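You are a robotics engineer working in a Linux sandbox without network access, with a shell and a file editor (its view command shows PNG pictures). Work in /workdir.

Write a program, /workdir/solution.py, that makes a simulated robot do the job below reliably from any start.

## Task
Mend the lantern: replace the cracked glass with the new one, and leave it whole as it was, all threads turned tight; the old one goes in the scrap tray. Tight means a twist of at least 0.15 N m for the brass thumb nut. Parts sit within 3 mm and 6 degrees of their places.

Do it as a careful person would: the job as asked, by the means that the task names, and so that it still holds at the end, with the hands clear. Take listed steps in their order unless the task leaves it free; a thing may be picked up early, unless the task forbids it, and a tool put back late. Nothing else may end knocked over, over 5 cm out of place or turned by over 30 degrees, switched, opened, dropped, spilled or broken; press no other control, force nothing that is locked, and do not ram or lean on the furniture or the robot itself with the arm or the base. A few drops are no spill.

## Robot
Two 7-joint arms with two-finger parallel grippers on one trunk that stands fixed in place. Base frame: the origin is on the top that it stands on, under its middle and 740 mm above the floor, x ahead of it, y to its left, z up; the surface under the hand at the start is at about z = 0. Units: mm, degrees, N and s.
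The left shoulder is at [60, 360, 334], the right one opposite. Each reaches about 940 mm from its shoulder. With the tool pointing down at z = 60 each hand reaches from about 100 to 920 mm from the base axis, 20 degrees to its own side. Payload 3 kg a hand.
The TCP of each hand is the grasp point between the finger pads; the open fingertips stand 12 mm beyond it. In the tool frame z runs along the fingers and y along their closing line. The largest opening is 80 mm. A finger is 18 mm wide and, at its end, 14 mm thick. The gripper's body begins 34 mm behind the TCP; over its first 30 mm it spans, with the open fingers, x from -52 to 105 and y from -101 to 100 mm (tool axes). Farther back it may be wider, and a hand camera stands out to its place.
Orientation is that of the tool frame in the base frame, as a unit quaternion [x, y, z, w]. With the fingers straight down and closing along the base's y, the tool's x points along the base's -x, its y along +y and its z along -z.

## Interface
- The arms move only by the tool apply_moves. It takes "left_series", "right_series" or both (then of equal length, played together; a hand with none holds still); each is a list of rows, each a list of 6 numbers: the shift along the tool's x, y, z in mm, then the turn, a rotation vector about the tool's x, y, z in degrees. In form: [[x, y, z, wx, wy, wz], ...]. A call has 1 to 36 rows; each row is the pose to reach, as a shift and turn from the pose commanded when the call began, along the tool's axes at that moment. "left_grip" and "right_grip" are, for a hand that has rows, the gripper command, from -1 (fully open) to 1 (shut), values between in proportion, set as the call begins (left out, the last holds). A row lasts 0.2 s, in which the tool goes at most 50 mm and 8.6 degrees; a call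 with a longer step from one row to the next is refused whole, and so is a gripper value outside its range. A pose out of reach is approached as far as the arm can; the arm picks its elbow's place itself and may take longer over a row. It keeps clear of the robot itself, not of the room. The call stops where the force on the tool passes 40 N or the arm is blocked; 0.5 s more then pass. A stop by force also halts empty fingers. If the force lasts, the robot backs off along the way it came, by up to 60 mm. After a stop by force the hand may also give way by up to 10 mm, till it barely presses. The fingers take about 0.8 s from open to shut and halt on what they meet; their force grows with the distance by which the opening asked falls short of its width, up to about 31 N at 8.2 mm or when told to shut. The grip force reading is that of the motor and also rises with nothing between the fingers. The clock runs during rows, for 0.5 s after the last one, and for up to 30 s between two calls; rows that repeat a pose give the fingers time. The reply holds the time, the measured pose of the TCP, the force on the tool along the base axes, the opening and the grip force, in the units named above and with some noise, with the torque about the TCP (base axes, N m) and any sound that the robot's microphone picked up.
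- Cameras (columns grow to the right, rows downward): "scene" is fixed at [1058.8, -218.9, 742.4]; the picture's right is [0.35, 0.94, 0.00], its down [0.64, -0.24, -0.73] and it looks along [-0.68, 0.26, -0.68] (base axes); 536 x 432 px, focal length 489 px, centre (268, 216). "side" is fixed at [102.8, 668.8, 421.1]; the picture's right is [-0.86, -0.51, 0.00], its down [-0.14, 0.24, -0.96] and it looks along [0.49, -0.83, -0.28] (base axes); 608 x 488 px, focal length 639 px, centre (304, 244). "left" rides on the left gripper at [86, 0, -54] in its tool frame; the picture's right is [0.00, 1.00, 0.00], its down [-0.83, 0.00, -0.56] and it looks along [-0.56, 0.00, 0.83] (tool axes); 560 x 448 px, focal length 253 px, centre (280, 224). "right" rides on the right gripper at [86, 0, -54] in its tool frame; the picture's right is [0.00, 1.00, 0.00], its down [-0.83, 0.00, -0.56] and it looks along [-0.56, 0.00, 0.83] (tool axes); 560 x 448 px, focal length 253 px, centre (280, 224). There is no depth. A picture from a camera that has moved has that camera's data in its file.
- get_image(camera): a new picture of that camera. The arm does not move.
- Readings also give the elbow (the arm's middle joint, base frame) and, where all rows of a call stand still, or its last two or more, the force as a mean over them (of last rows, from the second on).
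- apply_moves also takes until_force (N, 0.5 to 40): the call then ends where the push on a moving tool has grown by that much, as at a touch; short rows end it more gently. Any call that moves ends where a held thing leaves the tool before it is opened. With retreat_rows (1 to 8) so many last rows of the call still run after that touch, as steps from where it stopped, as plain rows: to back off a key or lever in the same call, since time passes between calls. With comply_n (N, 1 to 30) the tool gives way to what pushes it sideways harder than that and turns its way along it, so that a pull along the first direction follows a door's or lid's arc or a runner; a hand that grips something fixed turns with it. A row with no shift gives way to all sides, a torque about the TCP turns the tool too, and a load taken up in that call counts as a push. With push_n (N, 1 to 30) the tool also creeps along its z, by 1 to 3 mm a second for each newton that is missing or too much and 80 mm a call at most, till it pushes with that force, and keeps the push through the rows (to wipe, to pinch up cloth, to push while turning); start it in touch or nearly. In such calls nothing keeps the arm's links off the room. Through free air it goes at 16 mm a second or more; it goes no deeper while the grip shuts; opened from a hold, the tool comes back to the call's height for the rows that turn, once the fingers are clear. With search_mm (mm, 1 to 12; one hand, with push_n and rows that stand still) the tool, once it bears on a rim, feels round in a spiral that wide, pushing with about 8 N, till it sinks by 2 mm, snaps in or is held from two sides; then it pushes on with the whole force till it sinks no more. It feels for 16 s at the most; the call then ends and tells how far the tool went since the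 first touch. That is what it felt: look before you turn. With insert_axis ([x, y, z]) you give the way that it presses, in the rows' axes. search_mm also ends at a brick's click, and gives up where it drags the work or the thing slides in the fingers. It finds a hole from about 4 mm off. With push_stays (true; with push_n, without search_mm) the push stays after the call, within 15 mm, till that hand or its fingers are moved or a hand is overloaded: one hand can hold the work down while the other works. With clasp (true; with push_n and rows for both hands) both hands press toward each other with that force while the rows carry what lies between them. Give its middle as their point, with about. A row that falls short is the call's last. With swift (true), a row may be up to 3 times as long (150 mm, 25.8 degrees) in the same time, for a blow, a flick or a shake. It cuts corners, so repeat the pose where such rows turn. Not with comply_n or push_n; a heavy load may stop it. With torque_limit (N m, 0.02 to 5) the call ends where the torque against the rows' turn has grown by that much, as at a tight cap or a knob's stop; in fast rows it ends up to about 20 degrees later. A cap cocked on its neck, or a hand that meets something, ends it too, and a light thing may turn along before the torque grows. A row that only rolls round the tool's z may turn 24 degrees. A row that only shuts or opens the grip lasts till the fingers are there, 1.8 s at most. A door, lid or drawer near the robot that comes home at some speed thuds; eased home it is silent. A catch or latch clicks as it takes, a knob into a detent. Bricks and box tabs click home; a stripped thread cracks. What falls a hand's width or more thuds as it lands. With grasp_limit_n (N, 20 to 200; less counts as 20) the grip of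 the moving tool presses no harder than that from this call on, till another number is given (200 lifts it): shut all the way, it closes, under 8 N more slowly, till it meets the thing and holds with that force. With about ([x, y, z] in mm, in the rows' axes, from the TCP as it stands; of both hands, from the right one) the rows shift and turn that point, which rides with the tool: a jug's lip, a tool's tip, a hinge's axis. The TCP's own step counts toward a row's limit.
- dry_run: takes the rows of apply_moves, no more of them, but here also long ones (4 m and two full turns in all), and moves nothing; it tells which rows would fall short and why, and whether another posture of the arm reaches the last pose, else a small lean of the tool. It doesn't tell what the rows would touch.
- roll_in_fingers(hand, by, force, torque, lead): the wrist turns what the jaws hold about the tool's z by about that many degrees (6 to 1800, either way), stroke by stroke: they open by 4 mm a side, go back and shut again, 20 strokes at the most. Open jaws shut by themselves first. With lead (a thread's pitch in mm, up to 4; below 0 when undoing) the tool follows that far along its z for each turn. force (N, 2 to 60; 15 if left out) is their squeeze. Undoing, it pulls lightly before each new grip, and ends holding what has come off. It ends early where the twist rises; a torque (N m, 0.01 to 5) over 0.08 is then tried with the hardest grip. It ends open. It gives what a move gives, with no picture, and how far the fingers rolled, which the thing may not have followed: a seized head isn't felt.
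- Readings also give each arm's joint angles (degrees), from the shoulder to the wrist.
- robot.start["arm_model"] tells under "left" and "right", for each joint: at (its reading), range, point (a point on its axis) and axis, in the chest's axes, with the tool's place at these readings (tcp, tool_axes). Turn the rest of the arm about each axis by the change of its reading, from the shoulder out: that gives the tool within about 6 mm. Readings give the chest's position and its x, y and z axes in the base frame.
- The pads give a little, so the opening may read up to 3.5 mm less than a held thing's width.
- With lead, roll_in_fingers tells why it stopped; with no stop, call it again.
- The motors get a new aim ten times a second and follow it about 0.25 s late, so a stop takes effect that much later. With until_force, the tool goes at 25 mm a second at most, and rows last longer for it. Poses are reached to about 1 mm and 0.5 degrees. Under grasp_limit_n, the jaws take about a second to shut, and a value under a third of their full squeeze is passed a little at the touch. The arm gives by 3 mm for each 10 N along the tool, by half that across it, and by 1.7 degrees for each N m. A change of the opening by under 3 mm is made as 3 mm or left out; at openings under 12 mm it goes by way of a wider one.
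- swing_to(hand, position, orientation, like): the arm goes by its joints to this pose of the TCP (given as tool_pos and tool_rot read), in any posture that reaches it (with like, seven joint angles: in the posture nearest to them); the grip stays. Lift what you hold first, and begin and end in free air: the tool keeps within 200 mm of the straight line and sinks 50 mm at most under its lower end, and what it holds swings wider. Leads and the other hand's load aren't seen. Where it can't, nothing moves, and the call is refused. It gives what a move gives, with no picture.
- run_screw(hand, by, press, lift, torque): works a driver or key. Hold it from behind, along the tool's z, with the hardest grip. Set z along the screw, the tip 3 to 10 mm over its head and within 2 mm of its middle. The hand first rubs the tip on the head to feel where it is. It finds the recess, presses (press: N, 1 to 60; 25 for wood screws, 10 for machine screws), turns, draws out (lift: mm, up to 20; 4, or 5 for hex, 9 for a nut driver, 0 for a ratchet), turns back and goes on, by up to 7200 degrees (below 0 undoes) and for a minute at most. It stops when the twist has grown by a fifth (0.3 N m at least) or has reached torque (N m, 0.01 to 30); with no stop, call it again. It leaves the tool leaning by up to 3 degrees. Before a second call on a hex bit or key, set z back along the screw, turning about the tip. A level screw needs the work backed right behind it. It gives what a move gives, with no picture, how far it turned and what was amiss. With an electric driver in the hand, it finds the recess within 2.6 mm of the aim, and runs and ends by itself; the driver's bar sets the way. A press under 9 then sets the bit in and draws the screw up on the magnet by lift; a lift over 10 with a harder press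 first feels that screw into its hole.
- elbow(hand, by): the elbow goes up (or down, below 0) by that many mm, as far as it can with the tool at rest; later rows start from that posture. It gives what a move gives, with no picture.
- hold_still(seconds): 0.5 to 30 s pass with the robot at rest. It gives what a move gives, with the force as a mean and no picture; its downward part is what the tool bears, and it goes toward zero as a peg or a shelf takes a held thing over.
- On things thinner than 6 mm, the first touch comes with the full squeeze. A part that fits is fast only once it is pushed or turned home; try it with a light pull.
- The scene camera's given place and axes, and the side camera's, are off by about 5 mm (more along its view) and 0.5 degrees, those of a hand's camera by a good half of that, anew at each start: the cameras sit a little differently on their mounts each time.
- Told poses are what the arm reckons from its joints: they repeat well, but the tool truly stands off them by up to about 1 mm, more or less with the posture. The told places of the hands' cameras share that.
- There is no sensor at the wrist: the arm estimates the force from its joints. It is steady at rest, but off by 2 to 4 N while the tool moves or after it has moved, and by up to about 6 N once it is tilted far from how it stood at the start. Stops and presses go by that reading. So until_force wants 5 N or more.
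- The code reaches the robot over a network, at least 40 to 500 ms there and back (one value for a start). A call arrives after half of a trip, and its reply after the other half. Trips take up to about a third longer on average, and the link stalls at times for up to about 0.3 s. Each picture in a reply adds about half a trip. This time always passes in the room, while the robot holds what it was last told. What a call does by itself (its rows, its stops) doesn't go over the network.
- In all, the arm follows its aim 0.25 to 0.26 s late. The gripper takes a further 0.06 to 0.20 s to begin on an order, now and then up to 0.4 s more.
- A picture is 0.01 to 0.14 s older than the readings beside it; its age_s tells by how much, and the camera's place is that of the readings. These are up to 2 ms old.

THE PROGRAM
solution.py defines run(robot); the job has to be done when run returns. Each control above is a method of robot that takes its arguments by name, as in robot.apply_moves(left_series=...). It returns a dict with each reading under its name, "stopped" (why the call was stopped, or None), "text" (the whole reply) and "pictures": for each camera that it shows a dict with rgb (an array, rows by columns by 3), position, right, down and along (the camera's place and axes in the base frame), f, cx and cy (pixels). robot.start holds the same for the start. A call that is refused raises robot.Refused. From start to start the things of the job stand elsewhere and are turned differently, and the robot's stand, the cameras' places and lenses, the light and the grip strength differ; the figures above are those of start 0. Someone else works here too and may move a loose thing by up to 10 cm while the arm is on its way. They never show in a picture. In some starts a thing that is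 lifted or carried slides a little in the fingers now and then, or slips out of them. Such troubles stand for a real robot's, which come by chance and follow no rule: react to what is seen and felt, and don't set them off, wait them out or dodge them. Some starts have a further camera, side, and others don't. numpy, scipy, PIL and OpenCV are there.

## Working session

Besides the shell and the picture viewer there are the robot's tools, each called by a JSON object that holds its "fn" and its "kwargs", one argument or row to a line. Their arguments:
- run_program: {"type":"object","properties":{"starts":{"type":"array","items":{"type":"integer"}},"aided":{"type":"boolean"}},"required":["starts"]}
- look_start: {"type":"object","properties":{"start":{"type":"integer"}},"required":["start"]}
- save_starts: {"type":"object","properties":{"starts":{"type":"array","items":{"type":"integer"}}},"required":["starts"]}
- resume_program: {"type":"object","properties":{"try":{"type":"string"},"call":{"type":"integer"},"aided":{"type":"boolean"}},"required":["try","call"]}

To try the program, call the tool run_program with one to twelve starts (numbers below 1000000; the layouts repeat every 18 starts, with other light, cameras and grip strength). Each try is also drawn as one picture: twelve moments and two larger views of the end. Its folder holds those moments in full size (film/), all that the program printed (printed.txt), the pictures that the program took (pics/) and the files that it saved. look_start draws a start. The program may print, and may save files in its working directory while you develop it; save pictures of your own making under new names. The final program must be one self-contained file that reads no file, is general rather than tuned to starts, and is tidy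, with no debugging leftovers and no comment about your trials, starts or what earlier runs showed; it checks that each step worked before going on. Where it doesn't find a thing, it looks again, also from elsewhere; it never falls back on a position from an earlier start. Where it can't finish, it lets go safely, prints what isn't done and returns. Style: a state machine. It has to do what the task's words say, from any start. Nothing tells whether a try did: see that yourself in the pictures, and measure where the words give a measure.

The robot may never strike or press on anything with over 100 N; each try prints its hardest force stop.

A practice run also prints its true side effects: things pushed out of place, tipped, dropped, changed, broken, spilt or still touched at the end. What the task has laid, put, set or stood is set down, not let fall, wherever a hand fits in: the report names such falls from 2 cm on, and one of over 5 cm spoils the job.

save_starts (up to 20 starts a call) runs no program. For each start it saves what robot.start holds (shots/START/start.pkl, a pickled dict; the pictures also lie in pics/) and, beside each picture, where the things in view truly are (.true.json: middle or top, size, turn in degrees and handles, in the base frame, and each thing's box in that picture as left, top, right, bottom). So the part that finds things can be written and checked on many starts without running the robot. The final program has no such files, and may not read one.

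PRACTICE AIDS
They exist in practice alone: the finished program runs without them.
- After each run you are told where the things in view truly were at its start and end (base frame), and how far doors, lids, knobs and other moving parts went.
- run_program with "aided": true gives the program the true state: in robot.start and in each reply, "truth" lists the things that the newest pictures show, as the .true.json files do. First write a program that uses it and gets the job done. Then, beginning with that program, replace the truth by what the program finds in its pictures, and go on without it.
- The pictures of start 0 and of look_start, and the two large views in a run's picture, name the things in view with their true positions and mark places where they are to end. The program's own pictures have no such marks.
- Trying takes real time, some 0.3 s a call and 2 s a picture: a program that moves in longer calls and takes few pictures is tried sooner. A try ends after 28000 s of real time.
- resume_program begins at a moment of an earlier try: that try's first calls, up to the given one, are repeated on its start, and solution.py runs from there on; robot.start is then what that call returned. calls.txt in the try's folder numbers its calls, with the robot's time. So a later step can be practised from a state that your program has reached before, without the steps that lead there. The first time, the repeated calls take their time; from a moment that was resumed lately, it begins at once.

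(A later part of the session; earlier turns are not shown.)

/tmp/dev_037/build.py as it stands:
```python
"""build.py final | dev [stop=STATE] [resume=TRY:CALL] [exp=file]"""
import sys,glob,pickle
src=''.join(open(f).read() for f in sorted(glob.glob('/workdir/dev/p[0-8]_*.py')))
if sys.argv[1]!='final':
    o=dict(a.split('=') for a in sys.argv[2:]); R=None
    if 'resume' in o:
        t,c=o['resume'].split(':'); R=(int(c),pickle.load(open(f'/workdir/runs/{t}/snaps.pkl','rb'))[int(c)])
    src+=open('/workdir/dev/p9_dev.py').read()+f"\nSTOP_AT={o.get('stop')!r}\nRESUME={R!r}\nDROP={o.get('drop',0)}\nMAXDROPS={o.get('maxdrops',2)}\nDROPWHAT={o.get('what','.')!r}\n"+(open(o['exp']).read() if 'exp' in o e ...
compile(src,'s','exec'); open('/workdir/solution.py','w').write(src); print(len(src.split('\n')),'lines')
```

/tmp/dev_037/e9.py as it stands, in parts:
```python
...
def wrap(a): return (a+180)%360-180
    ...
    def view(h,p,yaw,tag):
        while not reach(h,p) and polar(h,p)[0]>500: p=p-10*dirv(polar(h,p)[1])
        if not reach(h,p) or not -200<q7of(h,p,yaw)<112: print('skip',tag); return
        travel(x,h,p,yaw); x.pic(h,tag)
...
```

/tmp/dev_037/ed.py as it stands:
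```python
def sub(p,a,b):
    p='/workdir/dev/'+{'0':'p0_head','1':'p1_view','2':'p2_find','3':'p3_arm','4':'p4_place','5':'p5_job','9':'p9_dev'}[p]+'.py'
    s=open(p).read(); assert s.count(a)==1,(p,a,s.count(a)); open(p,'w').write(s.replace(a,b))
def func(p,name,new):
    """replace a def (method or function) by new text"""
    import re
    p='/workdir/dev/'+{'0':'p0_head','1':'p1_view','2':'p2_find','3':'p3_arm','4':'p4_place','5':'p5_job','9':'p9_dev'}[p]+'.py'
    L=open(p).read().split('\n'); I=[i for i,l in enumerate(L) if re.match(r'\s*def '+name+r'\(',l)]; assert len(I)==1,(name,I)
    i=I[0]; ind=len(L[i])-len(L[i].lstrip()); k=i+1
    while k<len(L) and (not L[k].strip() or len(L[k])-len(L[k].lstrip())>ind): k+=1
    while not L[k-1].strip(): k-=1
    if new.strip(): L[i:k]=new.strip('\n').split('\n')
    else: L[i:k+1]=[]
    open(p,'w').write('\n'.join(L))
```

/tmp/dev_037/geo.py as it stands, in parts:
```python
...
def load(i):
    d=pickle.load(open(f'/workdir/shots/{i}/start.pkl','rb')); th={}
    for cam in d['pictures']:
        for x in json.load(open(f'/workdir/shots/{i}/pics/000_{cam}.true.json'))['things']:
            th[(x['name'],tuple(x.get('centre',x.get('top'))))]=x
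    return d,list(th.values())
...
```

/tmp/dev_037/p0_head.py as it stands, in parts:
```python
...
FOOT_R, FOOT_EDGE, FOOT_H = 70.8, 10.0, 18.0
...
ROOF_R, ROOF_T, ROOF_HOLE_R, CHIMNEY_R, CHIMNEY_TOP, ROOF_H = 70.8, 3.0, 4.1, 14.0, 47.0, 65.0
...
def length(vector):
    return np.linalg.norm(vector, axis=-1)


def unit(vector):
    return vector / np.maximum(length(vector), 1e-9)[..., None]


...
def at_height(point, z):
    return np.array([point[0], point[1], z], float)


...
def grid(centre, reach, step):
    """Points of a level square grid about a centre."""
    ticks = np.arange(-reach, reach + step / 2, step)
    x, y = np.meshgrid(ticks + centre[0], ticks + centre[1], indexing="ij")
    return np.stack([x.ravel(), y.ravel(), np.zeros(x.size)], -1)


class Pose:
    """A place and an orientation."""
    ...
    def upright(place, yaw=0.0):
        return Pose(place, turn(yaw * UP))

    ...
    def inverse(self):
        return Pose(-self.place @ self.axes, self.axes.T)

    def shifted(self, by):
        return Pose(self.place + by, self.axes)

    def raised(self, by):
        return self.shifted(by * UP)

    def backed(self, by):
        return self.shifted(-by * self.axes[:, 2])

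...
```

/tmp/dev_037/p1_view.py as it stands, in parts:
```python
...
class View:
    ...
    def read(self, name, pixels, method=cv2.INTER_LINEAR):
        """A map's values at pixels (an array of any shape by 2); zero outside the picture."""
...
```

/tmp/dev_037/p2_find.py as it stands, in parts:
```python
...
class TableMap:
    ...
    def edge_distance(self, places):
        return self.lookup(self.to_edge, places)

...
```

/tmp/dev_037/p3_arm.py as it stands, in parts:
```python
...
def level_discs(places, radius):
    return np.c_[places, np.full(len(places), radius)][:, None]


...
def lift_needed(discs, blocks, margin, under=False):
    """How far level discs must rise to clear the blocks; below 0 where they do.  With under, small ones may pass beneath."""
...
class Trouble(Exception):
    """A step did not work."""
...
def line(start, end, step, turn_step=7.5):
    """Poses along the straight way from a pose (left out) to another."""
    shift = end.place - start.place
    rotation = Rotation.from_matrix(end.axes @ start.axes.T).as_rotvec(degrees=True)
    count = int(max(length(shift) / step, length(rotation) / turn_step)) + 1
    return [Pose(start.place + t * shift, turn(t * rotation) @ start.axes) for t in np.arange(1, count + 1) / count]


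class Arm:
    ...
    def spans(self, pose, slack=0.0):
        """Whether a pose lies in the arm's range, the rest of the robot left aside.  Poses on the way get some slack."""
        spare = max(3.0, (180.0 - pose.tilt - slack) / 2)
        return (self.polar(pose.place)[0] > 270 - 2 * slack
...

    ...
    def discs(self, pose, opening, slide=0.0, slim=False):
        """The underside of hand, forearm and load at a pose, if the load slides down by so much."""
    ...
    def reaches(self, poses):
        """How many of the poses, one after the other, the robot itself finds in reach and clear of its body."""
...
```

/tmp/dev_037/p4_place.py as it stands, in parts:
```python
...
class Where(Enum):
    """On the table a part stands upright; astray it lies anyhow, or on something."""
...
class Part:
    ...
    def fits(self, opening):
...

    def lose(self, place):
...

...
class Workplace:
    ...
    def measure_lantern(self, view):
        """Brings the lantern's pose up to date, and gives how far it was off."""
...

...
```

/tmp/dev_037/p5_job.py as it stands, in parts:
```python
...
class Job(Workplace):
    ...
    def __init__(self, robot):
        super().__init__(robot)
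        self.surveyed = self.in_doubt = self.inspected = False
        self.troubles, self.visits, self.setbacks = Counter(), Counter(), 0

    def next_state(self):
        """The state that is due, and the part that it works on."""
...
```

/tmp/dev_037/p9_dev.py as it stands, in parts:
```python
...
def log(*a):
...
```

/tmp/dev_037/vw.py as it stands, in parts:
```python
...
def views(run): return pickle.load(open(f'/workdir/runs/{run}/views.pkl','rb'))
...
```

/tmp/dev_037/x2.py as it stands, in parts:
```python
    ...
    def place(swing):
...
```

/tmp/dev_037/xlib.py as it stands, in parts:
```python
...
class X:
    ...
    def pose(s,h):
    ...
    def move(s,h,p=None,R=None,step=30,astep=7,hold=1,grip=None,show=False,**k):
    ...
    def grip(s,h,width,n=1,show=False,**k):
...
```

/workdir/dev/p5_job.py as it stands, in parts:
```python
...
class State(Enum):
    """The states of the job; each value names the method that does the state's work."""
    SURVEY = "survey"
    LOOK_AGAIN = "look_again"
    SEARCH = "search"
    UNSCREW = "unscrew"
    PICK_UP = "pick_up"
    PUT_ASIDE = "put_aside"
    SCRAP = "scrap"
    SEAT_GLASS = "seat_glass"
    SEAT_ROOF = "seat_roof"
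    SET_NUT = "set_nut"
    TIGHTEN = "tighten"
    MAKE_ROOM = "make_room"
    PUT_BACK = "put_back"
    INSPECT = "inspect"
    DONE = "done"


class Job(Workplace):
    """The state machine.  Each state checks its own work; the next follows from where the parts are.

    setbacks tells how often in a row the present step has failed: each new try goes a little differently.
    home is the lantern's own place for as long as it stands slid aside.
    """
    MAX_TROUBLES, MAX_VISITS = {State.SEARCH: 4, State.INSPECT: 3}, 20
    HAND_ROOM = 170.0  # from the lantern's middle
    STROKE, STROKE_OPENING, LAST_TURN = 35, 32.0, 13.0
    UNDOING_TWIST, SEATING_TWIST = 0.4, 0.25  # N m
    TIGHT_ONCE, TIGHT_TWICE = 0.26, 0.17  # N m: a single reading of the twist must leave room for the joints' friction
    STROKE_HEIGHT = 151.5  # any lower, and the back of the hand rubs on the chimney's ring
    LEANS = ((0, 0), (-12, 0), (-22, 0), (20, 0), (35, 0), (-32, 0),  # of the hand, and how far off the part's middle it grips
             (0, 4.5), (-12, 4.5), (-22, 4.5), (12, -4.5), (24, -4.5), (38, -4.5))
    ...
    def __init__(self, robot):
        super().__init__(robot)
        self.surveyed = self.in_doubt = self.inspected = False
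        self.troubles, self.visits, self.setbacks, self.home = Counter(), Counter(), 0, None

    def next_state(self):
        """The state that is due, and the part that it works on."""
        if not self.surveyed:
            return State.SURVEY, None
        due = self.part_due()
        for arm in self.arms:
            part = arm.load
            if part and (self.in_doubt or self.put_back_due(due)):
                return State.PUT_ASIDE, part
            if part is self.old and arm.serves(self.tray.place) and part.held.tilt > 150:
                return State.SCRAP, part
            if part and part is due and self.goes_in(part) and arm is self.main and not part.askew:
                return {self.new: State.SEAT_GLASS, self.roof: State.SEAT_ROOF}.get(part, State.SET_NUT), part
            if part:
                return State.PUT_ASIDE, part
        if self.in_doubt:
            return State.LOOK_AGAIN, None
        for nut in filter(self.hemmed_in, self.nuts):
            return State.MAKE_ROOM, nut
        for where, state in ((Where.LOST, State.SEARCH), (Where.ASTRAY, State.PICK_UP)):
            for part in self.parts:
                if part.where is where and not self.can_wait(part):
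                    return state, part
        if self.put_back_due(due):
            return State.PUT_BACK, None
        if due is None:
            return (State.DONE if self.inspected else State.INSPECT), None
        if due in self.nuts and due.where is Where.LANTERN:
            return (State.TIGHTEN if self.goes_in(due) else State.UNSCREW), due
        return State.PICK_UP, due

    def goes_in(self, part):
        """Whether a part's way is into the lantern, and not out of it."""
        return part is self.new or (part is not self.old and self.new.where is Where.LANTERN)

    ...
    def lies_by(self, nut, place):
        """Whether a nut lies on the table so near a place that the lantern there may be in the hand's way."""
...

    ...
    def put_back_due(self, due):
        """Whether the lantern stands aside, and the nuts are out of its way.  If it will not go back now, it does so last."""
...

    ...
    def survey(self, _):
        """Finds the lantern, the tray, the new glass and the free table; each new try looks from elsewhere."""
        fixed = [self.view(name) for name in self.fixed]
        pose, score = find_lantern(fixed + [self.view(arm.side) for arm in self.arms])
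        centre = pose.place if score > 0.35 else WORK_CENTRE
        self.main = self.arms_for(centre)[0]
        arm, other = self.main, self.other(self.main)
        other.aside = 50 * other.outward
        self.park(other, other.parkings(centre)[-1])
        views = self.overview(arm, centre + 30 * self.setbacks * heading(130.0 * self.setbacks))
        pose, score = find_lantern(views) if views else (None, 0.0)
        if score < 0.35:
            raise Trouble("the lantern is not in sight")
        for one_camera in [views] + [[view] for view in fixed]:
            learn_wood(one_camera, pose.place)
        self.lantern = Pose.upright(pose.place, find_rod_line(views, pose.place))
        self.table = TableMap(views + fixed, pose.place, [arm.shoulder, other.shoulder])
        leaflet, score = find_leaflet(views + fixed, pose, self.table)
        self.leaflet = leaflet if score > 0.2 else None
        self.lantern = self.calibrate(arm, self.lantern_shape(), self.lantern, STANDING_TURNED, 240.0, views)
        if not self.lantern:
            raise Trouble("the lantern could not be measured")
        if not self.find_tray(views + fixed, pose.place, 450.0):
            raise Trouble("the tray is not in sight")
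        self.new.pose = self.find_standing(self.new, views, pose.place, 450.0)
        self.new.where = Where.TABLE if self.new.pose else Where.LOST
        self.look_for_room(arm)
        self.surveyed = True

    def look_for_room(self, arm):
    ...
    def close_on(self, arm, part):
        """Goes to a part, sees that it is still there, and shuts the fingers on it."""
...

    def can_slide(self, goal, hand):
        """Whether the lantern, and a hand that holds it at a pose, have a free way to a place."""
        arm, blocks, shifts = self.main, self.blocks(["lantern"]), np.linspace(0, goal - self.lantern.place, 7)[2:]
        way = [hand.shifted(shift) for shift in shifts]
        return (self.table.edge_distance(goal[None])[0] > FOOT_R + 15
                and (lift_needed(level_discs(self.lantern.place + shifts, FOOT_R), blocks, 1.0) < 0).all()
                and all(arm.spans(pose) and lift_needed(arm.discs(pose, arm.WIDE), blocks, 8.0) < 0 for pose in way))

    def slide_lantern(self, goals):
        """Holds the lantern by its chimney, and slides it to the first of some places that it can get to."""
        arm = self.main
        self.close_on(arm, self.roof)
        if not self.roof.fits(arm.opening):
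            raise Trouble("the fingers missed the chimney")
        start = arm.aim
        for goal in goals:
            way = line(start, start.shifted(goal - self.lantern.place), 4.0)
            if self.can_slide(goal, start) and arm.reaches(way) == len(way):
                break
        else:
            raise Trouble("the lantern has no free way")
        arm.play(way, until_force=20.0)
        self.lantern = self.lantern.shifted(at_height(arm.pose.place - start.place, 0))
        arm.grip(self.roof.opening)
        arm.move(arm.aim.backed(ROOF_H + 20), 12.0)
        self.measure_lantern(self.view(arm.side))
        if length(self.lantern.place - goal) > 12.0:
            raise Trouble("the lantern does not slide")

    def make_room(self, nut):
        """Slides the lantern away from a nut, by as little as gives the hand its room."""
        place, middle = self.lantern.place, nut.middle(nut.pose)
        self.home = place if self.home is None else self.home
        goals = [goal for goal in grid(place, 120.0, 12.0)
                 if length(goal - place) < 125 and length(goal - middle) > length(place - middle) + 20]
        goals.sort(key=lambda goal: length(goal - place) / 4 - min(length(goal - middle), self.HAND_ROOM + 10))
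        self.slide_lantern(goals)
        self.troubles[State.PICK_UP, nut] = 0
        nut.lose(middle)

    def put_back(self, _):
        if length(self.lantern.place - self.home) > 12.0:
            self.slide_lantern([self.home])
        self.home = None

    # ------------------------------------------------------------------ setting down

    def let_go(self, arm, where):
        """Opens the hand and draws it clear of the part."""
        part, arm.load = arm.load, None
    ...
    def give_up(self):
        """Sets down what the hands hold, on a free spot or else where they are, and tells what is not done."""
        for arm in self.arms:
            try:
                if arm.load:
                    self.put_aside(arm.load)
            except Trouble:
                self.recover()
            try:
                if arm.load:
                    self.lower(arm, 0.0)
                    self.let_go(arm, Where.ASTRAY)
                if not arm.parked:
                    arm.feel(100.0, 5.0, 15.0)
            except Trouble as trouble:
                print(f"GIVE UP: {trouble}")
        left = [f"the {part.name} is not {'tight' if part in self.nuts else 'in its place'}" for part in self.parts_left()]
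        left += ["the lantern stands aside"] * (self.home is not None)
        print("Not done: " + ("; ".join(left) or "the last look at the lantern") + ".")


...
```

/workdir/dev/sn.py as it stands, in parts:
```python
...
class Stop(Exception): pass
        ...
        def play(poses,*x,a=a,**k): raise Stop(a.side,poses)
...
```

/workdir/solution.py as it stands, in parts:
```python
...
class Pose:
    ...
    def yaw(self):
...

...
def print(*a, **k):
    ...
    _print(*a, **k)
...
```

{"fn": "run_program", "kwargs": {
  "starts": [3025,2021,275,426,421,429,431,418],
  "aided": true
}}

```text
start 3025: the program ran to its end; ended at 2110 s after 1283 calls; force stops 0; side effects: none; picture: runs/038_start3025/film.png
truly, at the start (base frame, mm): glass middle [400.0, 156.0, 55.0], turned -89.0 degrees; lantern roof middle [460.0, -35.0, 161.0], turned 135.0 degrees; brass thumb nut middle [499.0, -74.0, 137.0], turned 135.0 degrees; brass thumb nut middle [421.0, 4.0, 137.0], turned 135.0 degrees; cracked glass middle [460.0, -35.0, 73.0], turned 135.0 degrees; lantern scrap top [539.0, -205.0, 4.0], turned 38.0 degrees; lantern foot middle [460.0, -35.0, 71.0], turned 135.0 degrees; leaflet middle [218.0, -174.0, 133.0], turned 136.0 degrees; scrap tray middle [539.0, -205.0, 18.0], turned 38.0 degrees
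truly, at the end (base frame, mm): glass middle [467.0, -27.0, 73.0], turned -26.0 degrees; lantern roof middle [466.0, -26.0, 161.0], turned 126.0 degrees; brass thumb nut middle [498.0, -71.0, 137.0], turned -174.0 degrees; brass thumb nut middle [433.0, 17.0, 137.0], turned -74.0 degrees; cracked glass middle [533.0, -213.0, 59.0], turned 92.0 degrees; lantern scrap top [539.0, -205.0, 4.0], turned 38.0 degrees; scrap tray middle [539.0, -205.0, 18.0], turned 38.0 degrees
UNSCREW: the nut left the fingers
SEAT_GLASS: the new glass has slid in the fingers
PUT_ASIDE: the new glass left the fingers
SEAT_ROOF: the roof has slid in the fingers
PICK_UP: the nut has moved
A nut is tight: it bore 0.37 N m.
SET_NUT: the nut left the fingers
PUT_ASIDE: the nut left the fingers
SET_NUT: the nut left the fingers
A nut is tight: it bore 0.46 N m.
The lantern is mended, and the cracked glass is in the tray.

start 2021: the program ran to its end; ended at 1659 s after 1180 calls; force stops 0; side effects: none; picture: runs/038_start2021/film.png
truly, at the start (base frame, mm): glass middle [314.0, 68.0, 55.0], turned 97.0 degrees; lantern roof middle [389.0, -35.0, 161.0], turned 135.0 degrees; brass thumb nut middle [428.0, -74.0, 137.0], turned 135.0 degrees; brass thumb nut middle [350.0, 3.0, 137.0], turned 135.0 degrees; cracked glass middle [389.0, -35.0, 73.0], turned 135.0 degrees; lantern scrap top [508.0, -179.0, 4.0], turned 110.0 degrees; scrap tray middle [508.0, -179.0, 18.0], turned 110.0 degrees; leaflet middle [193.0, -219.0, 133.0], turned 135.0 degrees; lantern foot middle [389.0, -35.0, 71.0], turned 135.0 degrees
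truly, at the end (base frame, mm): glass middle [389.0, -39.0, 73.0], turned 48.0 degrees; lantern roof middle [389.0, -40.0, 161.0], turned 121.0 degrees; brass thumb nut middle [418.0, -86.0, 137.0], turned -180.0 degrees; brass thumb nut middle [360.0, 8.0, 137.0], turned 52.0 degrees; cracked glass middle [517.0, -183.0, 59.0], turned 80.0 degrees; lantern scrap top [508.0, -179.0, 4.0], turned 110.0 degrees; scrap tray middle [508.0, -179.0, 18.0], turned 110.0 degrees
UNSCREW: the nut left the fingers
SET_NUT: the nut left the fingers
SET_NUT: the nut left the fingers
A nut is tight: it bore 0.22 N m.
A nut is tight: it bore 0.32 N m.
The lantern is mended, and the cracked glass is in the tray.

start 275: the program ran to its end; ended at 1578 s after 1156 calls; force stops 0; side effects: none; picture: runs/038_start275/film.png
truly, at the start (base frame, mm): glass middle [314.0, 68.0, 55.0], turned 97.0 degrees; lantern roof middle [389.0, -35.0, 161.0], turned 135.0 degrees; brass thumb nut middle [428.0, -74.0, 137.0], turned 135.0 degrees; brass thumb nut middle [350.0, 3.0, 137.0], turned 135.0 degrees; cracked glass middle [389.0, -35.0, 73.0], turned 135.0 degrees; lantern scrap top [508.0, -179.0, 4.0], turned 110.0 degrees; scrap tray middle [508.0, -179.0, 18.0], turned 110.0 degrees; leaflet middle [193.0, -219.0, 133.0], turned 135.0 degrees; lantern foot middle [389.0, -35.0, 71.0], turned 135.0 degrees
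truly, at the end (base frame, mm): glass middle [378.0, -39.0, 73.0], turned 143.0 degrees; lantern roof middle [378.0, -40.0, 161.0], turned 120.0 degrees; brass thumb nut middle [405.0, -87.0, 137.0], turned -11.0 degrees; brass thumb nut middle [350.0, 8.0, 137.0], turned -1.0 degrees; cracked glass middle [510.0, -188.0, 59.0], turned 107.0 degrees; lantern scrap top [508.0, -179.0, 4.0], turned 110.0 degrees; scrap tray middle [508.0, -179.0, 18.0], turned 110.0 degrees; lantern foot middle [377.0, -39.0, 71.0], turned 120.0 degrees
UNSCREW: the nut left the fingers
MAKE_ROOM: the lantern does not slide
A nut is tight: it bore 0.37 N m.
SET_NUT: the nut left the fingers
A nut is tight: it bore 0.54 N m.
The lantern is mended, and the cracked glass is in the tray.

start 426: the program ran to its end; ended at 1461 s after 1065 calls; force stops 0; side effects: none; picture: runs/038_start426/film.png
truly, at the start (base frame, mm): glass middle [396.0, 155.0, 55.0], turned -115.0 degrees; lantern roof middle [389.0, -35.0, 161.0], turned 135.0 degrees; brass thumb nut middle [428.0, -74.0, 137.0], turned 135.0 degrees; brass thumb nut middle [350.0, 4.0, 137.0], turned 135.0 degrees; cracked glass middle [389.0, -35.0, 73.0], turned 135.0 degrees; lantern scrap top [603.0, -77.0, 4.0], turned 125.0 degrees; scrap tray middle [603.0, -77.0, 18.0], turned 125.0 degrees
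truly, at the end (base frame, mm): glass middle [387.0, -33.0, 73.0], turned -17.0 degrees; lantern roof middle [387.0, -35.0, 161.0], turned 133.0 degrees; brass thumb nut middle [424.0, -74.0, 137.0], turned -83.0 degrees; brass thumb nut middle [350.0, 7.0, 137.0], turned 178.0 degrees; cracked glass middle [607.0, -82.0, 59.0], turned 29.0 degrees; lantern scrap top [603.0, -77.0, 4.0], turned 125.0 degrees; leaflet middle [210.0, -202.0, 133.0], turned 147.0 degrees
UNSCREW: the nut left the fingers
SET_NUT: the nut left the fingers
A nut is tight: it bore 0.47 N m.
A nut is tight: it bore 0.38 N m.
The lantern is mended, and the cracked glass is in the tray.

start 421: the program ran to its end; ended at 1992 s after 3545 calls; force stops 0; side effects: lantern foot was pushed out of place; picture: runs/038_start421/film.png
truly, at the start (base frame, mm): glass middle [23.0, 198.0, 55.0], turned -44.0 degrees; lantern roof middle [247.0, 318.0, 161.0], turned -135.0 degrees; brass thumb nut middle [286.0, 357.0, 137.0], turned -135.0 degrees; brass thumb nut middle [209.0, 279.0, 137.0], turned -135.0 degrees; cracked glass middle [247.0, 318.0, 73.0], turned -135.0 degrees; lantern scrap top [337.0, 510.0, 4.0], turned -150.0 degrees; leaflet middle [470.0, 137.0, 133.0], turned -149.0 degrees; scrap tray middle [337.0, 510.0, 18.0], turned -150.0 degrees; lantern foot middle [247.0, 318.0, 71.0], turned -135.0 degrees
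truly, at the end (base frame, mm): glass middle [462.0, -115.0, 55.0], turned -176.0 degrees; lantern roof middle [308.0, -149.0, 33.0], turned 155.0 degrees; brass thumb nut middle [316.0, 373.0, 6.0], turned -30.0 degrees; brass thumb nut middle [188.0, -53.0, 6.0], turned -38.0 degrees; cracked glass middle [336.0, 509.0, 59.0], turned -6.0 degrees; lantern scrap top [337.0, 510.0, 4.0], turned -150.0 degrees; leaflet middle [470.0, 137.0, 133.0], turned -149.0 degrees
UNSCREW: the nut left the fingers
PICK_UP: the right arm finds no way
PICK_UP: the right arm finds no way
PICK_UP: the right arm finds no way
PICK_UP: the right arm finds no way
PICK_UP: the right arm finds no way
SEAT_GLASS: the right arm finds no way
SEAT_GLASS: the right arm finds no way
SEAT_GLASS: the right arm finds no way
SEAT_GLASS: the right arm finds no way
SEAT_GLASS: the right arm finds no way
SEAT_GLASS: the right arm finds no way
SEAT_GLASS: the right arm finds no way
SEAT_GLASS: the new glass does not go into its place
Not done: the new glass is not in its place; the roof is not in its place; the nut is not tight; the nut is not tight; the lantern stands aside.

start 429: the program ran to its end; ended at 1525 s after 1110 calls; force stops 0; side effects: none; picture: runs/038_start429/film.png
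truly, at the start (base frame, mm): glass middle [445.0, 69.0, 55.0], turned -163.0 degrees; lantern roof middle [460.0, -106.0, 161.0], turned 135.0 degrees; brass thumb nut middle [498.0, -145.0, 137.0], turned 135.0 degrees; brass thumb nut middle [421.0, -67.0, 137.0], turned 135.0 degrees; cracked glass middle [460.0, -106.0, 73.0], turned 135.0 degrees; lantern scrap top [628.0, -291.0, 4.0], turned 147.0 degrees; leaflet middle [369.0, -372.0, 133.0], turned 126.0 degrees; lantern foot middle [460.0, -106.0, 71.0], turned 135.0 degrees; scrap tray middle [628.0, -291.0, 18.0], turned 147.0 degrees
truly, at the end (base frame, mm): glass middle [457.0, -104.0, 73.0], turned -80.0 degrees; lantern roof middle [457.0, -104.0, 161.0], turned 133.0 degrees; brass thumb nut middle [494.0, -145.0, 137.0], turned 37.0 degrees; brass thumb nut middle [419.0, -64.0, 137.0], turned -8.0 degrees; cracked glass middle [636.0, -281.0, 59.0], turned 9.0 degrees; lantern scrap top [628.0, -291.0, 4.0], turned 147.0 degrees; leaflet middle [369.0, -372.0, 133.0], turned 126.0 degrees
UNSCREW: the nut left the fingers
A nut is tight: it bore 0.49 N m.
SET_NUT: the nut left the fingers
A nut is tight: it bore 0.51 N m.
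The lantern is mended, and the cracked glass is in the tray.

start 431: the program ran to its end; ended at 1610 s after 1211 calls; force stops 0; side effects: none; picture: runs/038_start431/film.png
truly, at the start (base frame, mm): glass middle [194.0, 44.0, 55.0], turned 175.0 degrees; lantern roof middle [318.0, -35.0, 161.0], turned 135.0 degrees; brass thumb nut middle [357.0, -74.0, 137.0], turned 135.0 degrees; brass thumb nut middle [279.0, 3.0, 137.0], turned 135.0 degrees; cracked glass middle [318.0, -35.0, 73.0], turned 135.0 degrees; lantern scrap top [451.0, -173.0, 4.0], turned 154.0 degrees; leaflet middle [234.0, -270.0, 133.0], turned 136.0 degrees; scrap tray middle [451.0, -173.0, 18.0], turned 154.0 degrees
truly, at the end (base frame, mm): glass middle [315.0, -33.0, 73.0], turned -116.0 degrees; lantern roof middle [316.0, -34.0, 161.0], turned 131.0 degrees; brass thumb nut middle [351.0, -75.0, 137.0], turned 147.0 degrees; brass thumb nut middle [278.0, 7.0, 137.0], turned -23.0 degrees; cracked glass middle [459.0, -175.0, 59.0], turned 51.0 degrees; lantern scrap top [451.0, -173.0, 4.0], turned 154.0 degrees; leaflet middle [234.0, -270.0, 133.0], turned 136.0 degrees; scrap tray middle [451.0, -173.0, 18.0], turned 154.0 degrees
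UNSCREW: the nut left the fingers
SET_NUT: the nut left the fingers
A nut is tight: it bore 0.45 N m.
PICK_UP: the right arm finds no way
PICK_UP: the right arm finds no way
A nut is tight: it bore 0.26 N m.
The lantern is mended, and the cracked glass is in the tray.

start 418: the program ran to its end; ended at 1461 s after 1085 calls; force stops 0; side effects: none; picture: runs/038_start418/film.png
truly, at the start (base frame, mm): glass middle [306.0, 69.0, 55.0], turned 52.0 degrees; lantern roof middle [495.0, -71.0, 161.0], turned 135.0 degrees; brass thumb nut middle [534.0, -110.0, 137.0], turned 135.0 degrees; brass thumb nut middle [456.0, -32.0, 137.0], turned 135.0 degrees; cracked glass middle [495.0, -71.0, 73.0], turned 135.0 degrees; lantern scrap top [680.0, -188.0, 4.0], turned 132.0 degrees; leaflet middle [330.0, -237.0, 133.0], turned 128.0 degrees; lantern foot middle [495.0, -71.0, 71.0], turned 135.0 degrees; scrap tray middle [680.0, -188.0, 18.0], turned 132.0 degrees
truly, at the end (base frame, mm): glass middle [497.0, -73.0, 73.0], turned 120.0 degrees; lantern roof middle [497.0, -72.0, 161.0], turned 130.0 degrees; brass thumb nut middle [533.0, -115.0, 137.0], turned 148.0 degrees; brass thumb nut middle [461.0, -31.0, 137.0], turned 167.0 degrees; cracked glass middle [680.0, -196.0, 59.0], turned 77.0 degrees; lantern scrap top [682.0, -190.0, 4.0], turned 131.0 degrees; leaflet middle [330.0, -237.0, 133.0], turned 128.0 degrees; lantern foot middle [497.0, -73.0, 71.0], turned 130.0 degrees
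UNSCREW: the nut left the fingers
SET_NUT: the nut does not go into its place
SET_NUT: the nut left the fingers
A nut is tight: it bore 0.36 N m.
A nut is tight: it bore 0.48 N m.
The lantern is mended, and the cracked glass is in the tray.
```

```bash
cd /workdir; tail -3 solution.py | cut -c1-100; ls runs | tail -9; for s in 3025 2021 275 426 421 429 431 418; do echo "== $s"; grep -E "STATE (MAKE_ROOM|PUT_BACK)|INJECTED|noted nut|MAKE_ROOM:|PUT_BACK:|until_force': 20" runs/038_start$s/dev.txt | sed -E 's/stopped in row ([0-9]+).*/STOP\1/; s/ thumb nut.*//; s/ dry .*//; s/PRINT //; s/\{.until_force.: 20.0\}/SLIDE/; s/ e-?[0-9]+ F/ F/; s/ Tz.*g[0-9.]+//' | cut -c1-110; done
```

```text
        seat(self, arm, *a)
    Job.take, Job.seat = t, s
    j.run()
037_start5045
038_start2021
038_start275
038_start3025
038_start418
038_start421
038_start426
038_start429
038_start431
== 3025
[298 t480.0] INJECTED DROP beside [547.5 -74.7 175. ]
[319 t517.1] noted nut TABLE [547.4 -74.8   6. ] tilt 0 axis 0
[319 t517.1] STATE MAKE_ROOM nut
[333 t537.6]     r 22 SLIDE [391.5  11.5 167.2] y45.6 tilt0.3 F[3.4, -6.2, -1.5]  
[354 t577.1] noted nut TABLE [547.5 -74.7   6. ] tilt 0 axis 0
[786 t1280.5] STATE PUT_BACK None
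[800 t1298.9]     r 22 SLIDE [460.1 -34.7 166.2] y40.7 tilt0.4 F[-8.7, 0.2, -3.0]  
[839 t1366.1] noted nut TABLE [485.7 123.5   6. ] tilt 0 axis 0
[885 t1448.3] noted nut ASTRAY [505.7 132.4  12.6] tilt 90 axis 35
[923 t1525.3] noted nut TABLE [666.6 -72.5   6. ] tilt 0 axis 0
[952 t1571.4] INJECTED DROP beside [539.1 -84.2 175. ]
[973 t1606.4] noted nut TABLE [538.8 -85.1   6. ] tilt 0 axis 0
[973 t1606.4] STATE MAKE_ROOM nut
[985 t1623.6]     r 22 SLIDE [390.5  12.4 165.7] y41.1 tilt0.2 F[2.7, -4.9, -2.4]  
[1006 t1662.7] noted nut TABLE [538.9 -84.9   6. ] tilt 0 axis 0
[1027 t1701.5] STATE PUT_BACK None
[1039 t1717.1]     r 21 SLIDE [458.9 -32.9 164.9] y41.0 tilt0.2 F[-5.8, 1.8, -3.0]  
== 2021
[331 t457.3] INJECTED DROP beside [466.9 -66.6 175. ]
[352 t489.4] noted nut TABLE [467.2 -67.1   6. ] tilt 0 axis 0
[352 t489.4] STATE MAKE_ROOM nut
[365 t505.5]     r 25 SLIDE [290.9 -36.7 168.9] y44.0 tilt0.6 F[8.6, -0.8, 5.4]  
[386 t540.7] noted nut TABLE [467.5 -67.1   6. ] tilt 0 axis 0
[543 t779.1] noted nut TABLE [536.1  48.5   6. ] tilt 0 axis 0
[572 t817.5] INJECTED DROP beside [267.1  50.  175. ]
[593 t851.6] noted nut TABLE [267.   48.4   6. ] tilt 0 axis 0
[593 t851.6] STATE MAKE_ROOM nut
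[607 t869.5]     r 24 SLIDE [ 356.3 -104.8  165.1] y44.8 tilt0.4 F[-5.5, 4.9, 0.0]  
[628 t903.9] noted nut TABLE [267.   48.5   6. ] tilt 0 axis 0
[928 t1313.2] STATE PUT_BACK None
[942 t1332.0]     r 19 SLIDE [382.4 -38.7 165.3] y46.8 tilt0.1 F[-1.9, -8.2, -1.5]  
== 275
[327 t444.7] INJECTED DROP beside [477.2 -34.5 175. ]
[348 t474.4] noted nut TABLE [477.1 -34.1   6. ] tilt 0 axis 0
[348 t474.4] STATE MAKE_ROOM nut
[358 t486.5]     r 22 SLIDE [303.4 -60.  169.9] y42.6 tilt0.5 F[10.3, 2.1, 5.3]  
[361 t495.5] MAKE_ROOM: the lantern does not slide
[364 t497.7] STATE MAKE_ROOM nut
[376 t513.3]     r 7 SLIDE [287.8 -54.5 167.3] y-135.8 tilt0.4 F[8.5, -1.5, 1.4]  
[397 t547.4] noted nut TABLE [477.2 -34.2   6. ] tilt 0 axis 0
[792 t1069.2] STATE PUT_BACK None
[805 t1083.2]     r 26 SLIDE [380.7 -37.2 165.8] y31.7 tilt0.1 F[-8.3, -1.5, 0.4]  
[838 t1134.0] INJECTED DROP beside [461.1 -72.7 175. ]
[859 t1164.8] noted nut TABLE [459.6 -72.2   6. ] tilt 0 axis 0
[859 t1164.8] STATE MAKE_ROOM nut
[873 t1182.0]     r 23 SLIDE [295.8  -1.9 166.2] y32.9 tilt0.0 F[6.8, -3.0, 0.6]  
[894 t1215.6] noted nut TABLE [459.8 -72.    6. ] tilt 0 axis 0
[916 t1248.6] STATE PUT_BACK None
[930 t1263.3]     r 23 SLIDE [376.7 -35.6 165.8] y33.4 tilt0.0 F[-7.8, -0.2, 0.9]  
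== 426
[329 t439.7] INJECTED DROP beside [ 440.8 -109.3  175. ]
[341 t452.4] noted nut ASTRAY [ 442.7 -112.2   12.8] tilt 28 axis 131
[341 t452.4] STATE MAKE_ROOM nut
[355 t469.1]     r 22 SLIDE [340.7  33.3 166.5] y47.8 tilt0.5 F[6.6, -5.8, -1.9]  
[377 t503.8] noted nut TABLE [ 443.5 -112.9    6. ] tilt 0 axis 0
[505 t696.1] INJECTED DROP beside [324.2 121.2 175. ]
[526 t725.5] noted nut TABLE [324.5 121.6   6. ] tilt 0 axis 0
[526 t725.5] STATE MAKE_ROOM nut
[540 t740.6]     r 22 SLIDE [365.4 -51.6 166.7] y48.9 tilt0.6 F[-2.9, 6.3, -2.3]  
[561 t773.3] noted nut TABLE [324.3 121.5   6. ] tilt 0 axis 0
[830 t1137.7] STATE PUT_BACK None
[842 t1152.4]     r 7 SLIDE [384.4 -37.1 166. ] y50.6 tilt0.2 F[-8.0, -4.5, 1.4]  
== 421
[222 t265.0] INJECTED DROP beside [315.4 374.2 175. ]
[273 t312.6] noted nut TABLE [316.2 372.8   6. ] tilt 0 axis 0
[273 t312.6] STATE MAKE_ROOM nut
[287 t334.0]     r 24 SLIDE [189.2 247.5 166. ] y-225.5 tilt0.2 F[2.4, 3.2, -0.5]  
[326 t371.3] noted nut TABLE [316.1 372.9   6. ] tilt 0 axis 0
== 429
[298 t385.0] INJECTED DROP beside [ 541.2 -148.7  175. ]
[319 t418.1] noted nut TABLE [ 539.9 -143.4    6. ] tilt 0 axis 0
[319 t418.1] STATE MAKE_ROOM nut
[333 t434.2]     r 24 SLIDE [390.1 -46.9 166.7] y43.3 tilt0.3 F[1.7, -2.7, 1.9]  
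[354 t467.1] noted nut TABLE [ 539.9 -143.3    6. ] tilt 0 axis 0
[738 t1009.7] STATE PUT_BACK None
[752 t1024.1]     r 25 SLIDE [ 458.8 -104.9  165.4] y39.0 tilt0.2 F[-5.5, 4.2, -0.4]  
[785 t1074.7] INJECTED DROP beside [ 551.2 -104.2  175. ]
[806 t1101.6] noted nut TABLE [ 551.6 -104.     6. ] tilt 0 axis 0
[806 t1101.6] STATE MAKE_ROOM nut
[820 t1117.8]     r 23 SLIDE [375.4 -71.2 165.8] y39.4 tilt0.3 F[7.3, -1.1, -0.6]  
[841 t1150.0] noted nut TABLE [ 551.7 -104.     6. ] tilt 0 axis 0
[866 t1190.8] STATE PUT_BACK None
[880 t1207.9]     r 23 SLIDE [ 455.4 -103.9  165.6] y39.5 tilt0.2 F[-8.2, 4.4, 1.4]  
== 431
[322 t421.2] INJECTED DROP beside [401.7 -52.9 175. ]
[343 t452.6] noted nut TABLE [401.6 -52.6   6. ] tilt 0 axis 0
[343 t452.6] STATE MAKE_ROOM nut
[357 t469.4]     r 31 SLIDE [292.   81.7 166.3] y43.9 tilt0.5 F[0.4, -8.6, 2.3]  
[378 t504.4] noted nut TABLE [401.8 -52.7   6. ] tilt 0 axis 0
[509 t709.9] INJECTED DROP beside [295.8 166.8 175. ]
[530 t744.5] noted nut TABLE [295.1 166.7   6. ] tilt 0 axis 0
[530 t744.5] STATE MAKE_ROOM nut
[544 t762.0]     r 24 SLIDE [291.7 -14.6 167.9] y44.8 tilt0.7 F[-0.2, 7.0, 5.0]  
[565 t795.0] noted nut TABLE [295.  166.8   6. ] tilt 0 axis 0
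[867 t1153.5] STATE MAKE_ROOM nut
[880 t1167.5]     r 16 SLIDE [234.3   6.5 165.4] y41.1 tilt0.0 F[8.5, -0.3, -1.2]  
[901 t1199.6] noted nut TABLE [401.9 -52.7   6. ] tilt 0 axis 0
[925 t1235.3] STATE PUT_BACK None
[938 t1252.8]     r 24 SLIDE [313.8 -35.2 166. ] y41.9 tilt0.2 F[-2.9, 4.8, 0.7]  
== 418
[159 t197.3] INJECTED DROP beside [427.2 -13.1 175. ]
[171 t211.2] noted nut ASTRAY [427.2 -12.9  10.3] tilt 22 axis 87
[171 t211.2] STATE MAKE_ROOM nut
[185 t227.7]     r 25 SLIDE [588.3 -77.4 166. ] y44.8 tilt0.3 F[-8.2, 2.7, 4.2]  
[206 t260.9] noted nut TABLE [426.4 -12.4   6. ] tilt 0 axis 0
[460 t622.2] STATE PUT_BACK None
[474 t637.4]     r 23 SLIDE [498.8 -68.5 168.6] y41.5 tilt0.7 F[8.2, -1.5, 6.5]  
[548 t749.1] INJECTED DROP beside [467.1  20.2 175. ]
[569 t781.5] noted nut TABLE [467.9  19.2   6. ] tilt 0 axis 0
[569 t781.5] STATE MAKE_ROOM nut
[583 t797.9]     r 22 SLIDE [ 513.3 -147.   167.3] y46.1 tilt0.6 F[-0.4, 5.9, 4.5]  
[604 t830.1] noted nut TABLE [467.9  19.3   6. ] tilt 0 axis 0
[626 t860.5] STATE PUT_BACK None
[640 t875.8]     r 20 SLIDE [502.5 -66.5 167.7] y46.0 tilt0.6 F[2.6, -6.6, 4.6]  
```

```bash
cd /workdir
for s in 2021 275; do echo "== $s"; python3 - $s <<'E'
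import re,sys,pickle
V=pickle.load(open(f'/workdir/runs/038_start{sys.argv[1]}/views.pkl','rb')); last=None; out=[]
for v in V:
    t=[x for x in v['truth'] or [] if x['name']=='lantern foot']
    if t and (last is None or abs(t[0]['yaw']-last)>=2):
        last=t[0]['yaw']; out.append(f"{v['call']}:{v['state'][0] if v['state'] else ''}:{last:.0f}")
print(' '.join(out))
E
done; grep -E "^\[(35[6-9]|36[01]) " runs/038_start275/dev.txt | cut -c1-190
```

```text
== 2021
1:SURVEY:135 840:TIGHTEN:137 1043:TIGHTEN:135 1108:TIGHTEN:133 1167:TIGHTEN:122
== 275
1:SURVEY:135 322:UNSCREW:133 713:TIGHTEN:131 768:TIGHTEN:122 964:SET_NUT:124 1097:TIGHTEN:122 1143:TIGHTEN:120
[356 t485.5]     r 1 {'right_grip': 1.0} [383.3 -36.8 165.9] y42.8 tilt0.1 e1 F[-1.3, -0.8, 0.8] Tz-0.02 w27.6 g37.0  
[358 t486.5]     r 22 {'until_force': 20.0} [303.4 -60.  169.9] y42.6 tilt0.5 e-20 F[10.3, 2.1, 5.3] Tz0.04 w27.6 g36.5  
[359 t491.7]     r 1 {'right_grip': -0.5} [303.5 -60.1 169.7] y42.6 tilt0.4 e-20 F[2.1, -0.4, -2.4] Tz-0.01 w59.5 g0.0  
[360 t493.1]     r 9  [299.3 -61.6 251.2] y42.7 tilt0.2 e-38 F[0.5, -0.6, -2.6] Tz-0.07 w59.5 g0.1  
[361 t495.5]   fit LANTERN [59] [309.9 -54.2   0. ] y-228.5 t0.0 d[6.5 5.8 0. ] s0.68 ok  tern foot [311.0, -55.0, 71.0] y133.0 t0
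[361 t495.5] PRINT MAKE_ROOM: the lantern does not slide
```

```bash
cd /workdir; p () { awk -v a=$2 -v b=$3 '{n=substr($1,2)+0; if(n>=a&&n<=b) print}' runs/$1/dev.txt | sed -E 's/stopped in row ([0-9]+).*/STOP\1/; s/\{.torque_limit.: 0.25\}/TL/; s/\{.right_grip.: (...)[0-9]*\}/G\1/; s/\[ *[0-9.]+ +-?[0-9.]+ +1[0-9.]+ *\] y/y/; s/tilt[0-9.]+ e-?[0-9]+//; s/(thumb nut|tern foot) \[[^]]*\]//g' | cut -c1-130; }; p 038_start2021 1156 1168; echo; p 038_start275 757 769
```

```text
[1156 t1626.0]     r 1 G0.1 y-257.4  F[1.5, -2.0, -1.9] Tz-0.01 w32.4 g0.0  
[1157 t1627.0]   fit LANTERN [206] [382.6 -44.    0. ] y-227.8 t0.0 d[-0.2  0.5  0. ] s0.81 ok   y132.0 t0
[1158 t1627.0]     r 4  y-187.3  F[2.2, -1.1, 0.3] Tz0.06 w32.4 g0.0  
[1159 t1628.6]   fit NUT [206, 207] y-228.0 t0.0 d[-0.4 -0.3 -0.4] s0.97 ok   y-160.0 t0 |  y62.0 t0
[1160 t1628.6]     r 2  y-187.5  F[1.9, -1.6, 0.6] Tz0.1 w32.4 g0.1  
[1161 t1629.8]     r 2  y-187.5  F[2.4, -1.8, 0.7] Tz0.0 w32.4 g0.1  
[1162 t1630.9]     r 2  y-188.0  F[1.0, -1.1, 0.0] Tz-0.02 w32.4 g0.0  
[1163 t1631.9]     r 1 G1.0 y-187.7  F[2.0, -0.1, -0.4] Tz0.16 w22.3 g45.1  
[1164 t1632.9]     r 9 TL y-193.4  F[1.5, -1.9, -0.5] Tz0.04 w22.2 g44.8 STOP2
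[1165 t1634.0]     r 6  y-205.7  F[-4.4, -1.6, 1.5] Tz0.3 w22.3 g45.2  
[1166 t1635.8]     r 1 G0.1 y-205.5  F[1.2, -1.4, -0.1] Tz-0.02 w32.2 g0.0  
[1166 t1637.3] TWIST 0.32
[1166 t1637.3] PRINT A nut is tight: it bore 0.32 N m.
[1167 t1637.3]   fit LANTERN [208] [387.7 -39.    0. ] y-228.0 t0.0 d[5.2 5.7 0. ] s0.76 ok   y122.0 t0
[1168 t1637.3]     r 4  y-206.2  F[1.3, -0.7, -1.6] Tz-0.04 w32.2 g0.1  

[757 t1022.8]     r 1 G0.1 y-31.5  F[0.9, -1.6, -0.5] Tz-0.01 w31.7 g0.0  
[758 t1023.5]   fit LANTERN [125] [291.1 -50.8   0. ] y-229.2 t0.0 d[0.8 0.2 0. ] s0.84 ok   y131.0 t0
[759 t1023.5]     r 2  y-12.7  F[0.1, -1.1, 0.0] Tz-0.04 w31.7 g0.2  
[760 t1024.7]   fit NUT [125, 126] y-228.5 t0.0 d[0.1 0.2 0. ] s0.94 ok   y-166.0 t0 |  y14.0 t0
[761 t1024.7]     r 2  y-13.3  F[0.7, -1.5, -0.8] Tz-0.06 w31.7 g0.0  
[762 t1025.8]     r 2  y-13.3  F[0.4, -0.6, -1.2] Tz-0.03 w31.7 g0.0  
[763 t1026.8]     r 2  y-12.7  F[-0.4, -1.1, -1.0] Tz-0.06 w31.7 g0.1  
[764 t1027.8]     r 1 G1.0 y-12.5  F[-0.8, -1.3, -0.9] Tz0.03 w22.3 g36.9  
[765 t1028.8]     r 6 TL y-14.7  F[0.8, -1.8, 0.2] Tz-0.15 w22.1 g37.0 STOP2
[766 t1029.7]     r 6  y-26.7  F[2.8, -3.8, 1.3] Tz0.37 w22.6 g36.8  
[767 t1031.5]     r 1 G0.1 y-27.2  F[0.1, -0.7, 0.1] Tz0.0 w32.6 g0.0  
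[767 t1032.5] TWIST 0.37
[767 t1032.5] PRINT A nut is tight: it bore 0.37 N m.
[768 t1032.5]   fit LANTERN [127] [285.  -56.7   0. ] y-228.5 t0.0 d[-6.  -6.3  0. ] s0.88 ok   y122.0 t0
[769 t1032.5]     r 4  y-27.2  F[-1.1, -1.2, -2.1] Tz-0.15 w32.6 g0.0  
```

```bash
cd /workdir; python3 - <<'E'
import sys; sys.path.insert(0,'dev')
from ed import *
sub('5','''    home is the lantern's own place for as long as it stands slid aside.
''','''    While the lantern stands slid aside, home is its own place, and room_for the nut that is to be fetched.
''')
sub('5','''        self.troubles, self.visits, self.setbacks, self.home = Counter(), Counter(), 0, None
''','''        self.troubles, self.visits, self.setbacks = Counter(), Counter(), 0
        self.first_yaw = self.home = self.room_for = None
''')
sub('5',"if part and (self.in_doubt or self.put_back_due(due)):","if part and (self.in_doubt or self.room_for):")
sub('5','''            return State.MAKE_ROOM, nut
''','''            return State.MAKE_ROOM, nut
        if self.room_for:
            return self.next_while_aside(self.room_for)
''')
sub('5','''        if self.put_back_due(due):
            return State.PUT_BACK, None
        if due is None:
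''','''        if due is None and self.out_of_place():
            return State.PUT_BACK, None
        if due is None:
''')
sub('5','''    def goes_in(self, part):
''','''    def next_while_aside(self, nut):
        """The lantern stands aside only till the nut has been fetched, or has been tried for in vain."""
        if nut.where is Where.LOST and not self.troubles[State.SEARCH, nut]:
            return State.SEARCH, nut
        if self.lies_by(nut, self.home) and self.troubles[State.PICK_UP, nut] < 4:
            return State.PICK_UP, nut
        return State.PUT_BACK, None

    def goes_in(self, part):
''')
func('5','put_back_due','''
    def out_of_place(self):
        """Whether the lantern has been slid aside, or has turned far along with the nuts."""
        slid = self.home is not None and length(self.lantern.place - self.home) > 15.0
        return slid or abs(wrap(self.lantern.yaw - self.first_yaw)) > 15.0
''')
sub('5','''        self.surveyed = True
''','''        self.surveyed, self.first_yaw = True, self.lantern.yaw
''')
func('5','can_slide','''
    def can_slide(self, goal, way):
        """Whether the lantern can slide to a pose, while the hand that holds it goes through some poses."""
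        arm, blocks = self.main, self.blocks(["lantern"])
        places = np.linspace(self.lantern.place, goal.place, 7)[2:]
        return (self.table.edge_distance(places)[-1] > FOOT_R + 15
                and (lift_needed(level_discs(places, FOOT_R), blocks, 1.0) < 0).all()
                and all(arm.spans(pose) and lift_needed(arm.discs(pose, arm.WIDE), blocks, 8.0) < 0 for pose in way[::-4])
                and arm.reaches(way) == len(way))
''')
func('5','slide_lantern','''
    def slide_lantern(self, goals):
        """Holds the lantern by its chimney, and slides it to the first of some poses that it can get to.

        Once it is screwed together, the hand bears some of its weight.  If it has tipped a little, it is eased back.
        """
        arm = self.main
        self.close_on(arm, self.roof)
        if not self.roof.fits(arm.opening):
            raise Trouble("the fingers missed the chimney")
        start, ease = arm.aim, 3.5 * all(nut.tight for nut in self.nuts)
        for goal in goals:
            end = goal * self.lantern.inverse() * start
            way = line(start.raised(ease), end.raised(ease), 4.0, 2.0)
            if self.can_slide(goal, way):
                break
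        else:
            raise Trouble("the lantern has no free way")
        if not arm.play([start.raised(ease)] + way + [end] * 2, until_force=20.0):
            arm.move(end.shifted(np.clip(2.2 * (arm.pose.place[2] - end.place[2]), 0, 10) * unit(start.place - end.place)))
        moved = arm.pose * start.inverse() * self.lantern
        self.lantern = Pose.upright(at_height(moved.place, 0), moved.yaw)
        arm.grip(self.roof.opening)
        arm.move(arm.aim.backed(ROOF_H + 20), 12.0)
        self.measure_lantern(self.view(arm.side))
        if length(self.lantern.place - goal.place) > 15.0 or abs(wrap(self.lantern.yaw - goal.yaw)) > 15.0:
            raise Trouble("the lantern does not slide")
''')
func('5','make_room','''
    def make_room(self, nut):
        """Slides the lantern away from a nut, by as little as gives the hand its room."""
        here, middle = self.lantern.place, nut.middle(nut.pose)
        self.home, self.room_for = here if self.home is None else self.home, nut
        places = [place for place in grid(here, 120.0, 12.0)
                  if length(place - here) < 125 and length(place - middle) > length(here - middle) + 20]
        places.sort(key=lambda place: length(place - here) / 4 - min(length(place - middle), self.HAND_ROOM + 10))
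        self.slide_lantern([Pose.upright(place, self.lantern.yaw) for place in places])
        self.troubles[State.PICK_UP, nut] = 0
        nut.lose(middle)
''')
func('5','put_back','''
    def put_back(self, _):
        """Slides the lantern back to how it stood.  If that does not work now, the rest of the job comes first."""
        if self.setbacks >= 2:
            self.room_for = None
        if self.out_of_place():
            self.slide_lantern([Pose.upright(self.lantern.place if self.home is None else self.home, self.first_yaw)])
        self.home = self.room_for = None
''')
sub('5','''left += ["the lantern stands aside"] * (self.home is not None)''','''left += ["the lantern is not back in its place"] * bool(self.surveyed and self.out_of_place())''')
E
python3 dev/build.py final; python3 dev/lint.py
python3 - <<'E'
s=open('/workdir/dev/x8.py').read()
s=s.replace("    Job.take, Job.seat = t, s\n","""    Job.take, Job.seat = t, s
    tighten = Job.tighten
    def tt(self, nut):
        tighten(self, nut)
        if all(n.tight for n in self.nuts):
            self.first_yaw = self.lantern.yaw + (20 if wrap(self.first_yaw - self.lantern.yaw) > 0 else -20); log('PRINT INJECTED yaw', self.first_yaw)
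    Job.tighten = tt
""")
open('/workdir/dev/x9.py','w').write(s)
E
python3 dev/build.py dev exp=dev/x9.py; sed -n '/def next_state/,/def parts_left/p' dev/p5_job.py | head -50
```

```text
2234 lines
unknown attrs ['support']
unused attrs []
long lines []
2399 lines
    def next_state(self):
        """The state that is due, and the part that it works on."""
        if not self.surveyed:
            return State.SURVEY, None
        due = self.part_due()
        for arm in self.arms:
            part = arm.load
            if part and (self.in_doubt or self.room_for):
                return State.PUT_ASIDE, part
            if part is self.old and arm.serves(self.tray.place) and part.held.tilt > 150:
                return State.SCRAP, part
            if part and part is due and self.goes_in(part) and arm is self.main and not part.askew:
                return {self.new: State.SEAT_GLASS, self.roof: State.SEAT_ROOF}.get(part, State.SET_NUT), part
            if part:
                return State.PUT_ASIDE, part
        if self.in_doubt:
            return State.LOOK_AGAIN, None
        for nut in filter(self.hemmed_in, self.nuts):
            return State.MAKE_ROOM, nut
        if self.room_for:
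            return self.next_while_aside(self.room_for)
        for where, state in ((Where.LOST, State.SEARCH), (Where.ASTRAY, State.PICK_UP)):
            for part in self.parts:
                if part.where is where and not self.can_wait(part):
                    return state, part
        if due is None and self.out_of_place():
            return State.PUT_BACK, None
        if due is None:
            return (State.DONE if self.inspected else State.INSPECT), None
        if due in self.nuts and due.where is Where.LANTERN:
            return (State.TIGHTEN if self.goes_in(due) else State.UNSCREW), due
        return State.PICK_UP, due

    def next_while_aside(self, nut):
        """The lantern stands aside only till the nut has been fetched, or has been tried for in vain."""
        if nut.where is Where.LOST and not self.troubles[State.SEARCH, nut]:
            return State.SEARCH, nut
        if self.lies_by(nut, self.home) and self.troubles[State.PICK_UP, nut] < 4:
            return State.PICK_UP, nut
        return State.PUT_BACK, None

    def goes_in(self, part):
        """Whether a part's way is into the lantern, and not out of it."""
        return part is self.new or (part is not self.old and self.new.where is Where.LANTERN)

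    def can_wait(self, part):
        """Whether a nut has not been found or got at, and taking away the roof or a glass may yet uncover it."""
        if part not in self.nuts or self.goes_in(self.roof):
            return False
        taken_out = sum(other.where is not Where.LANTERN for other in (self.roof, self.old))
```

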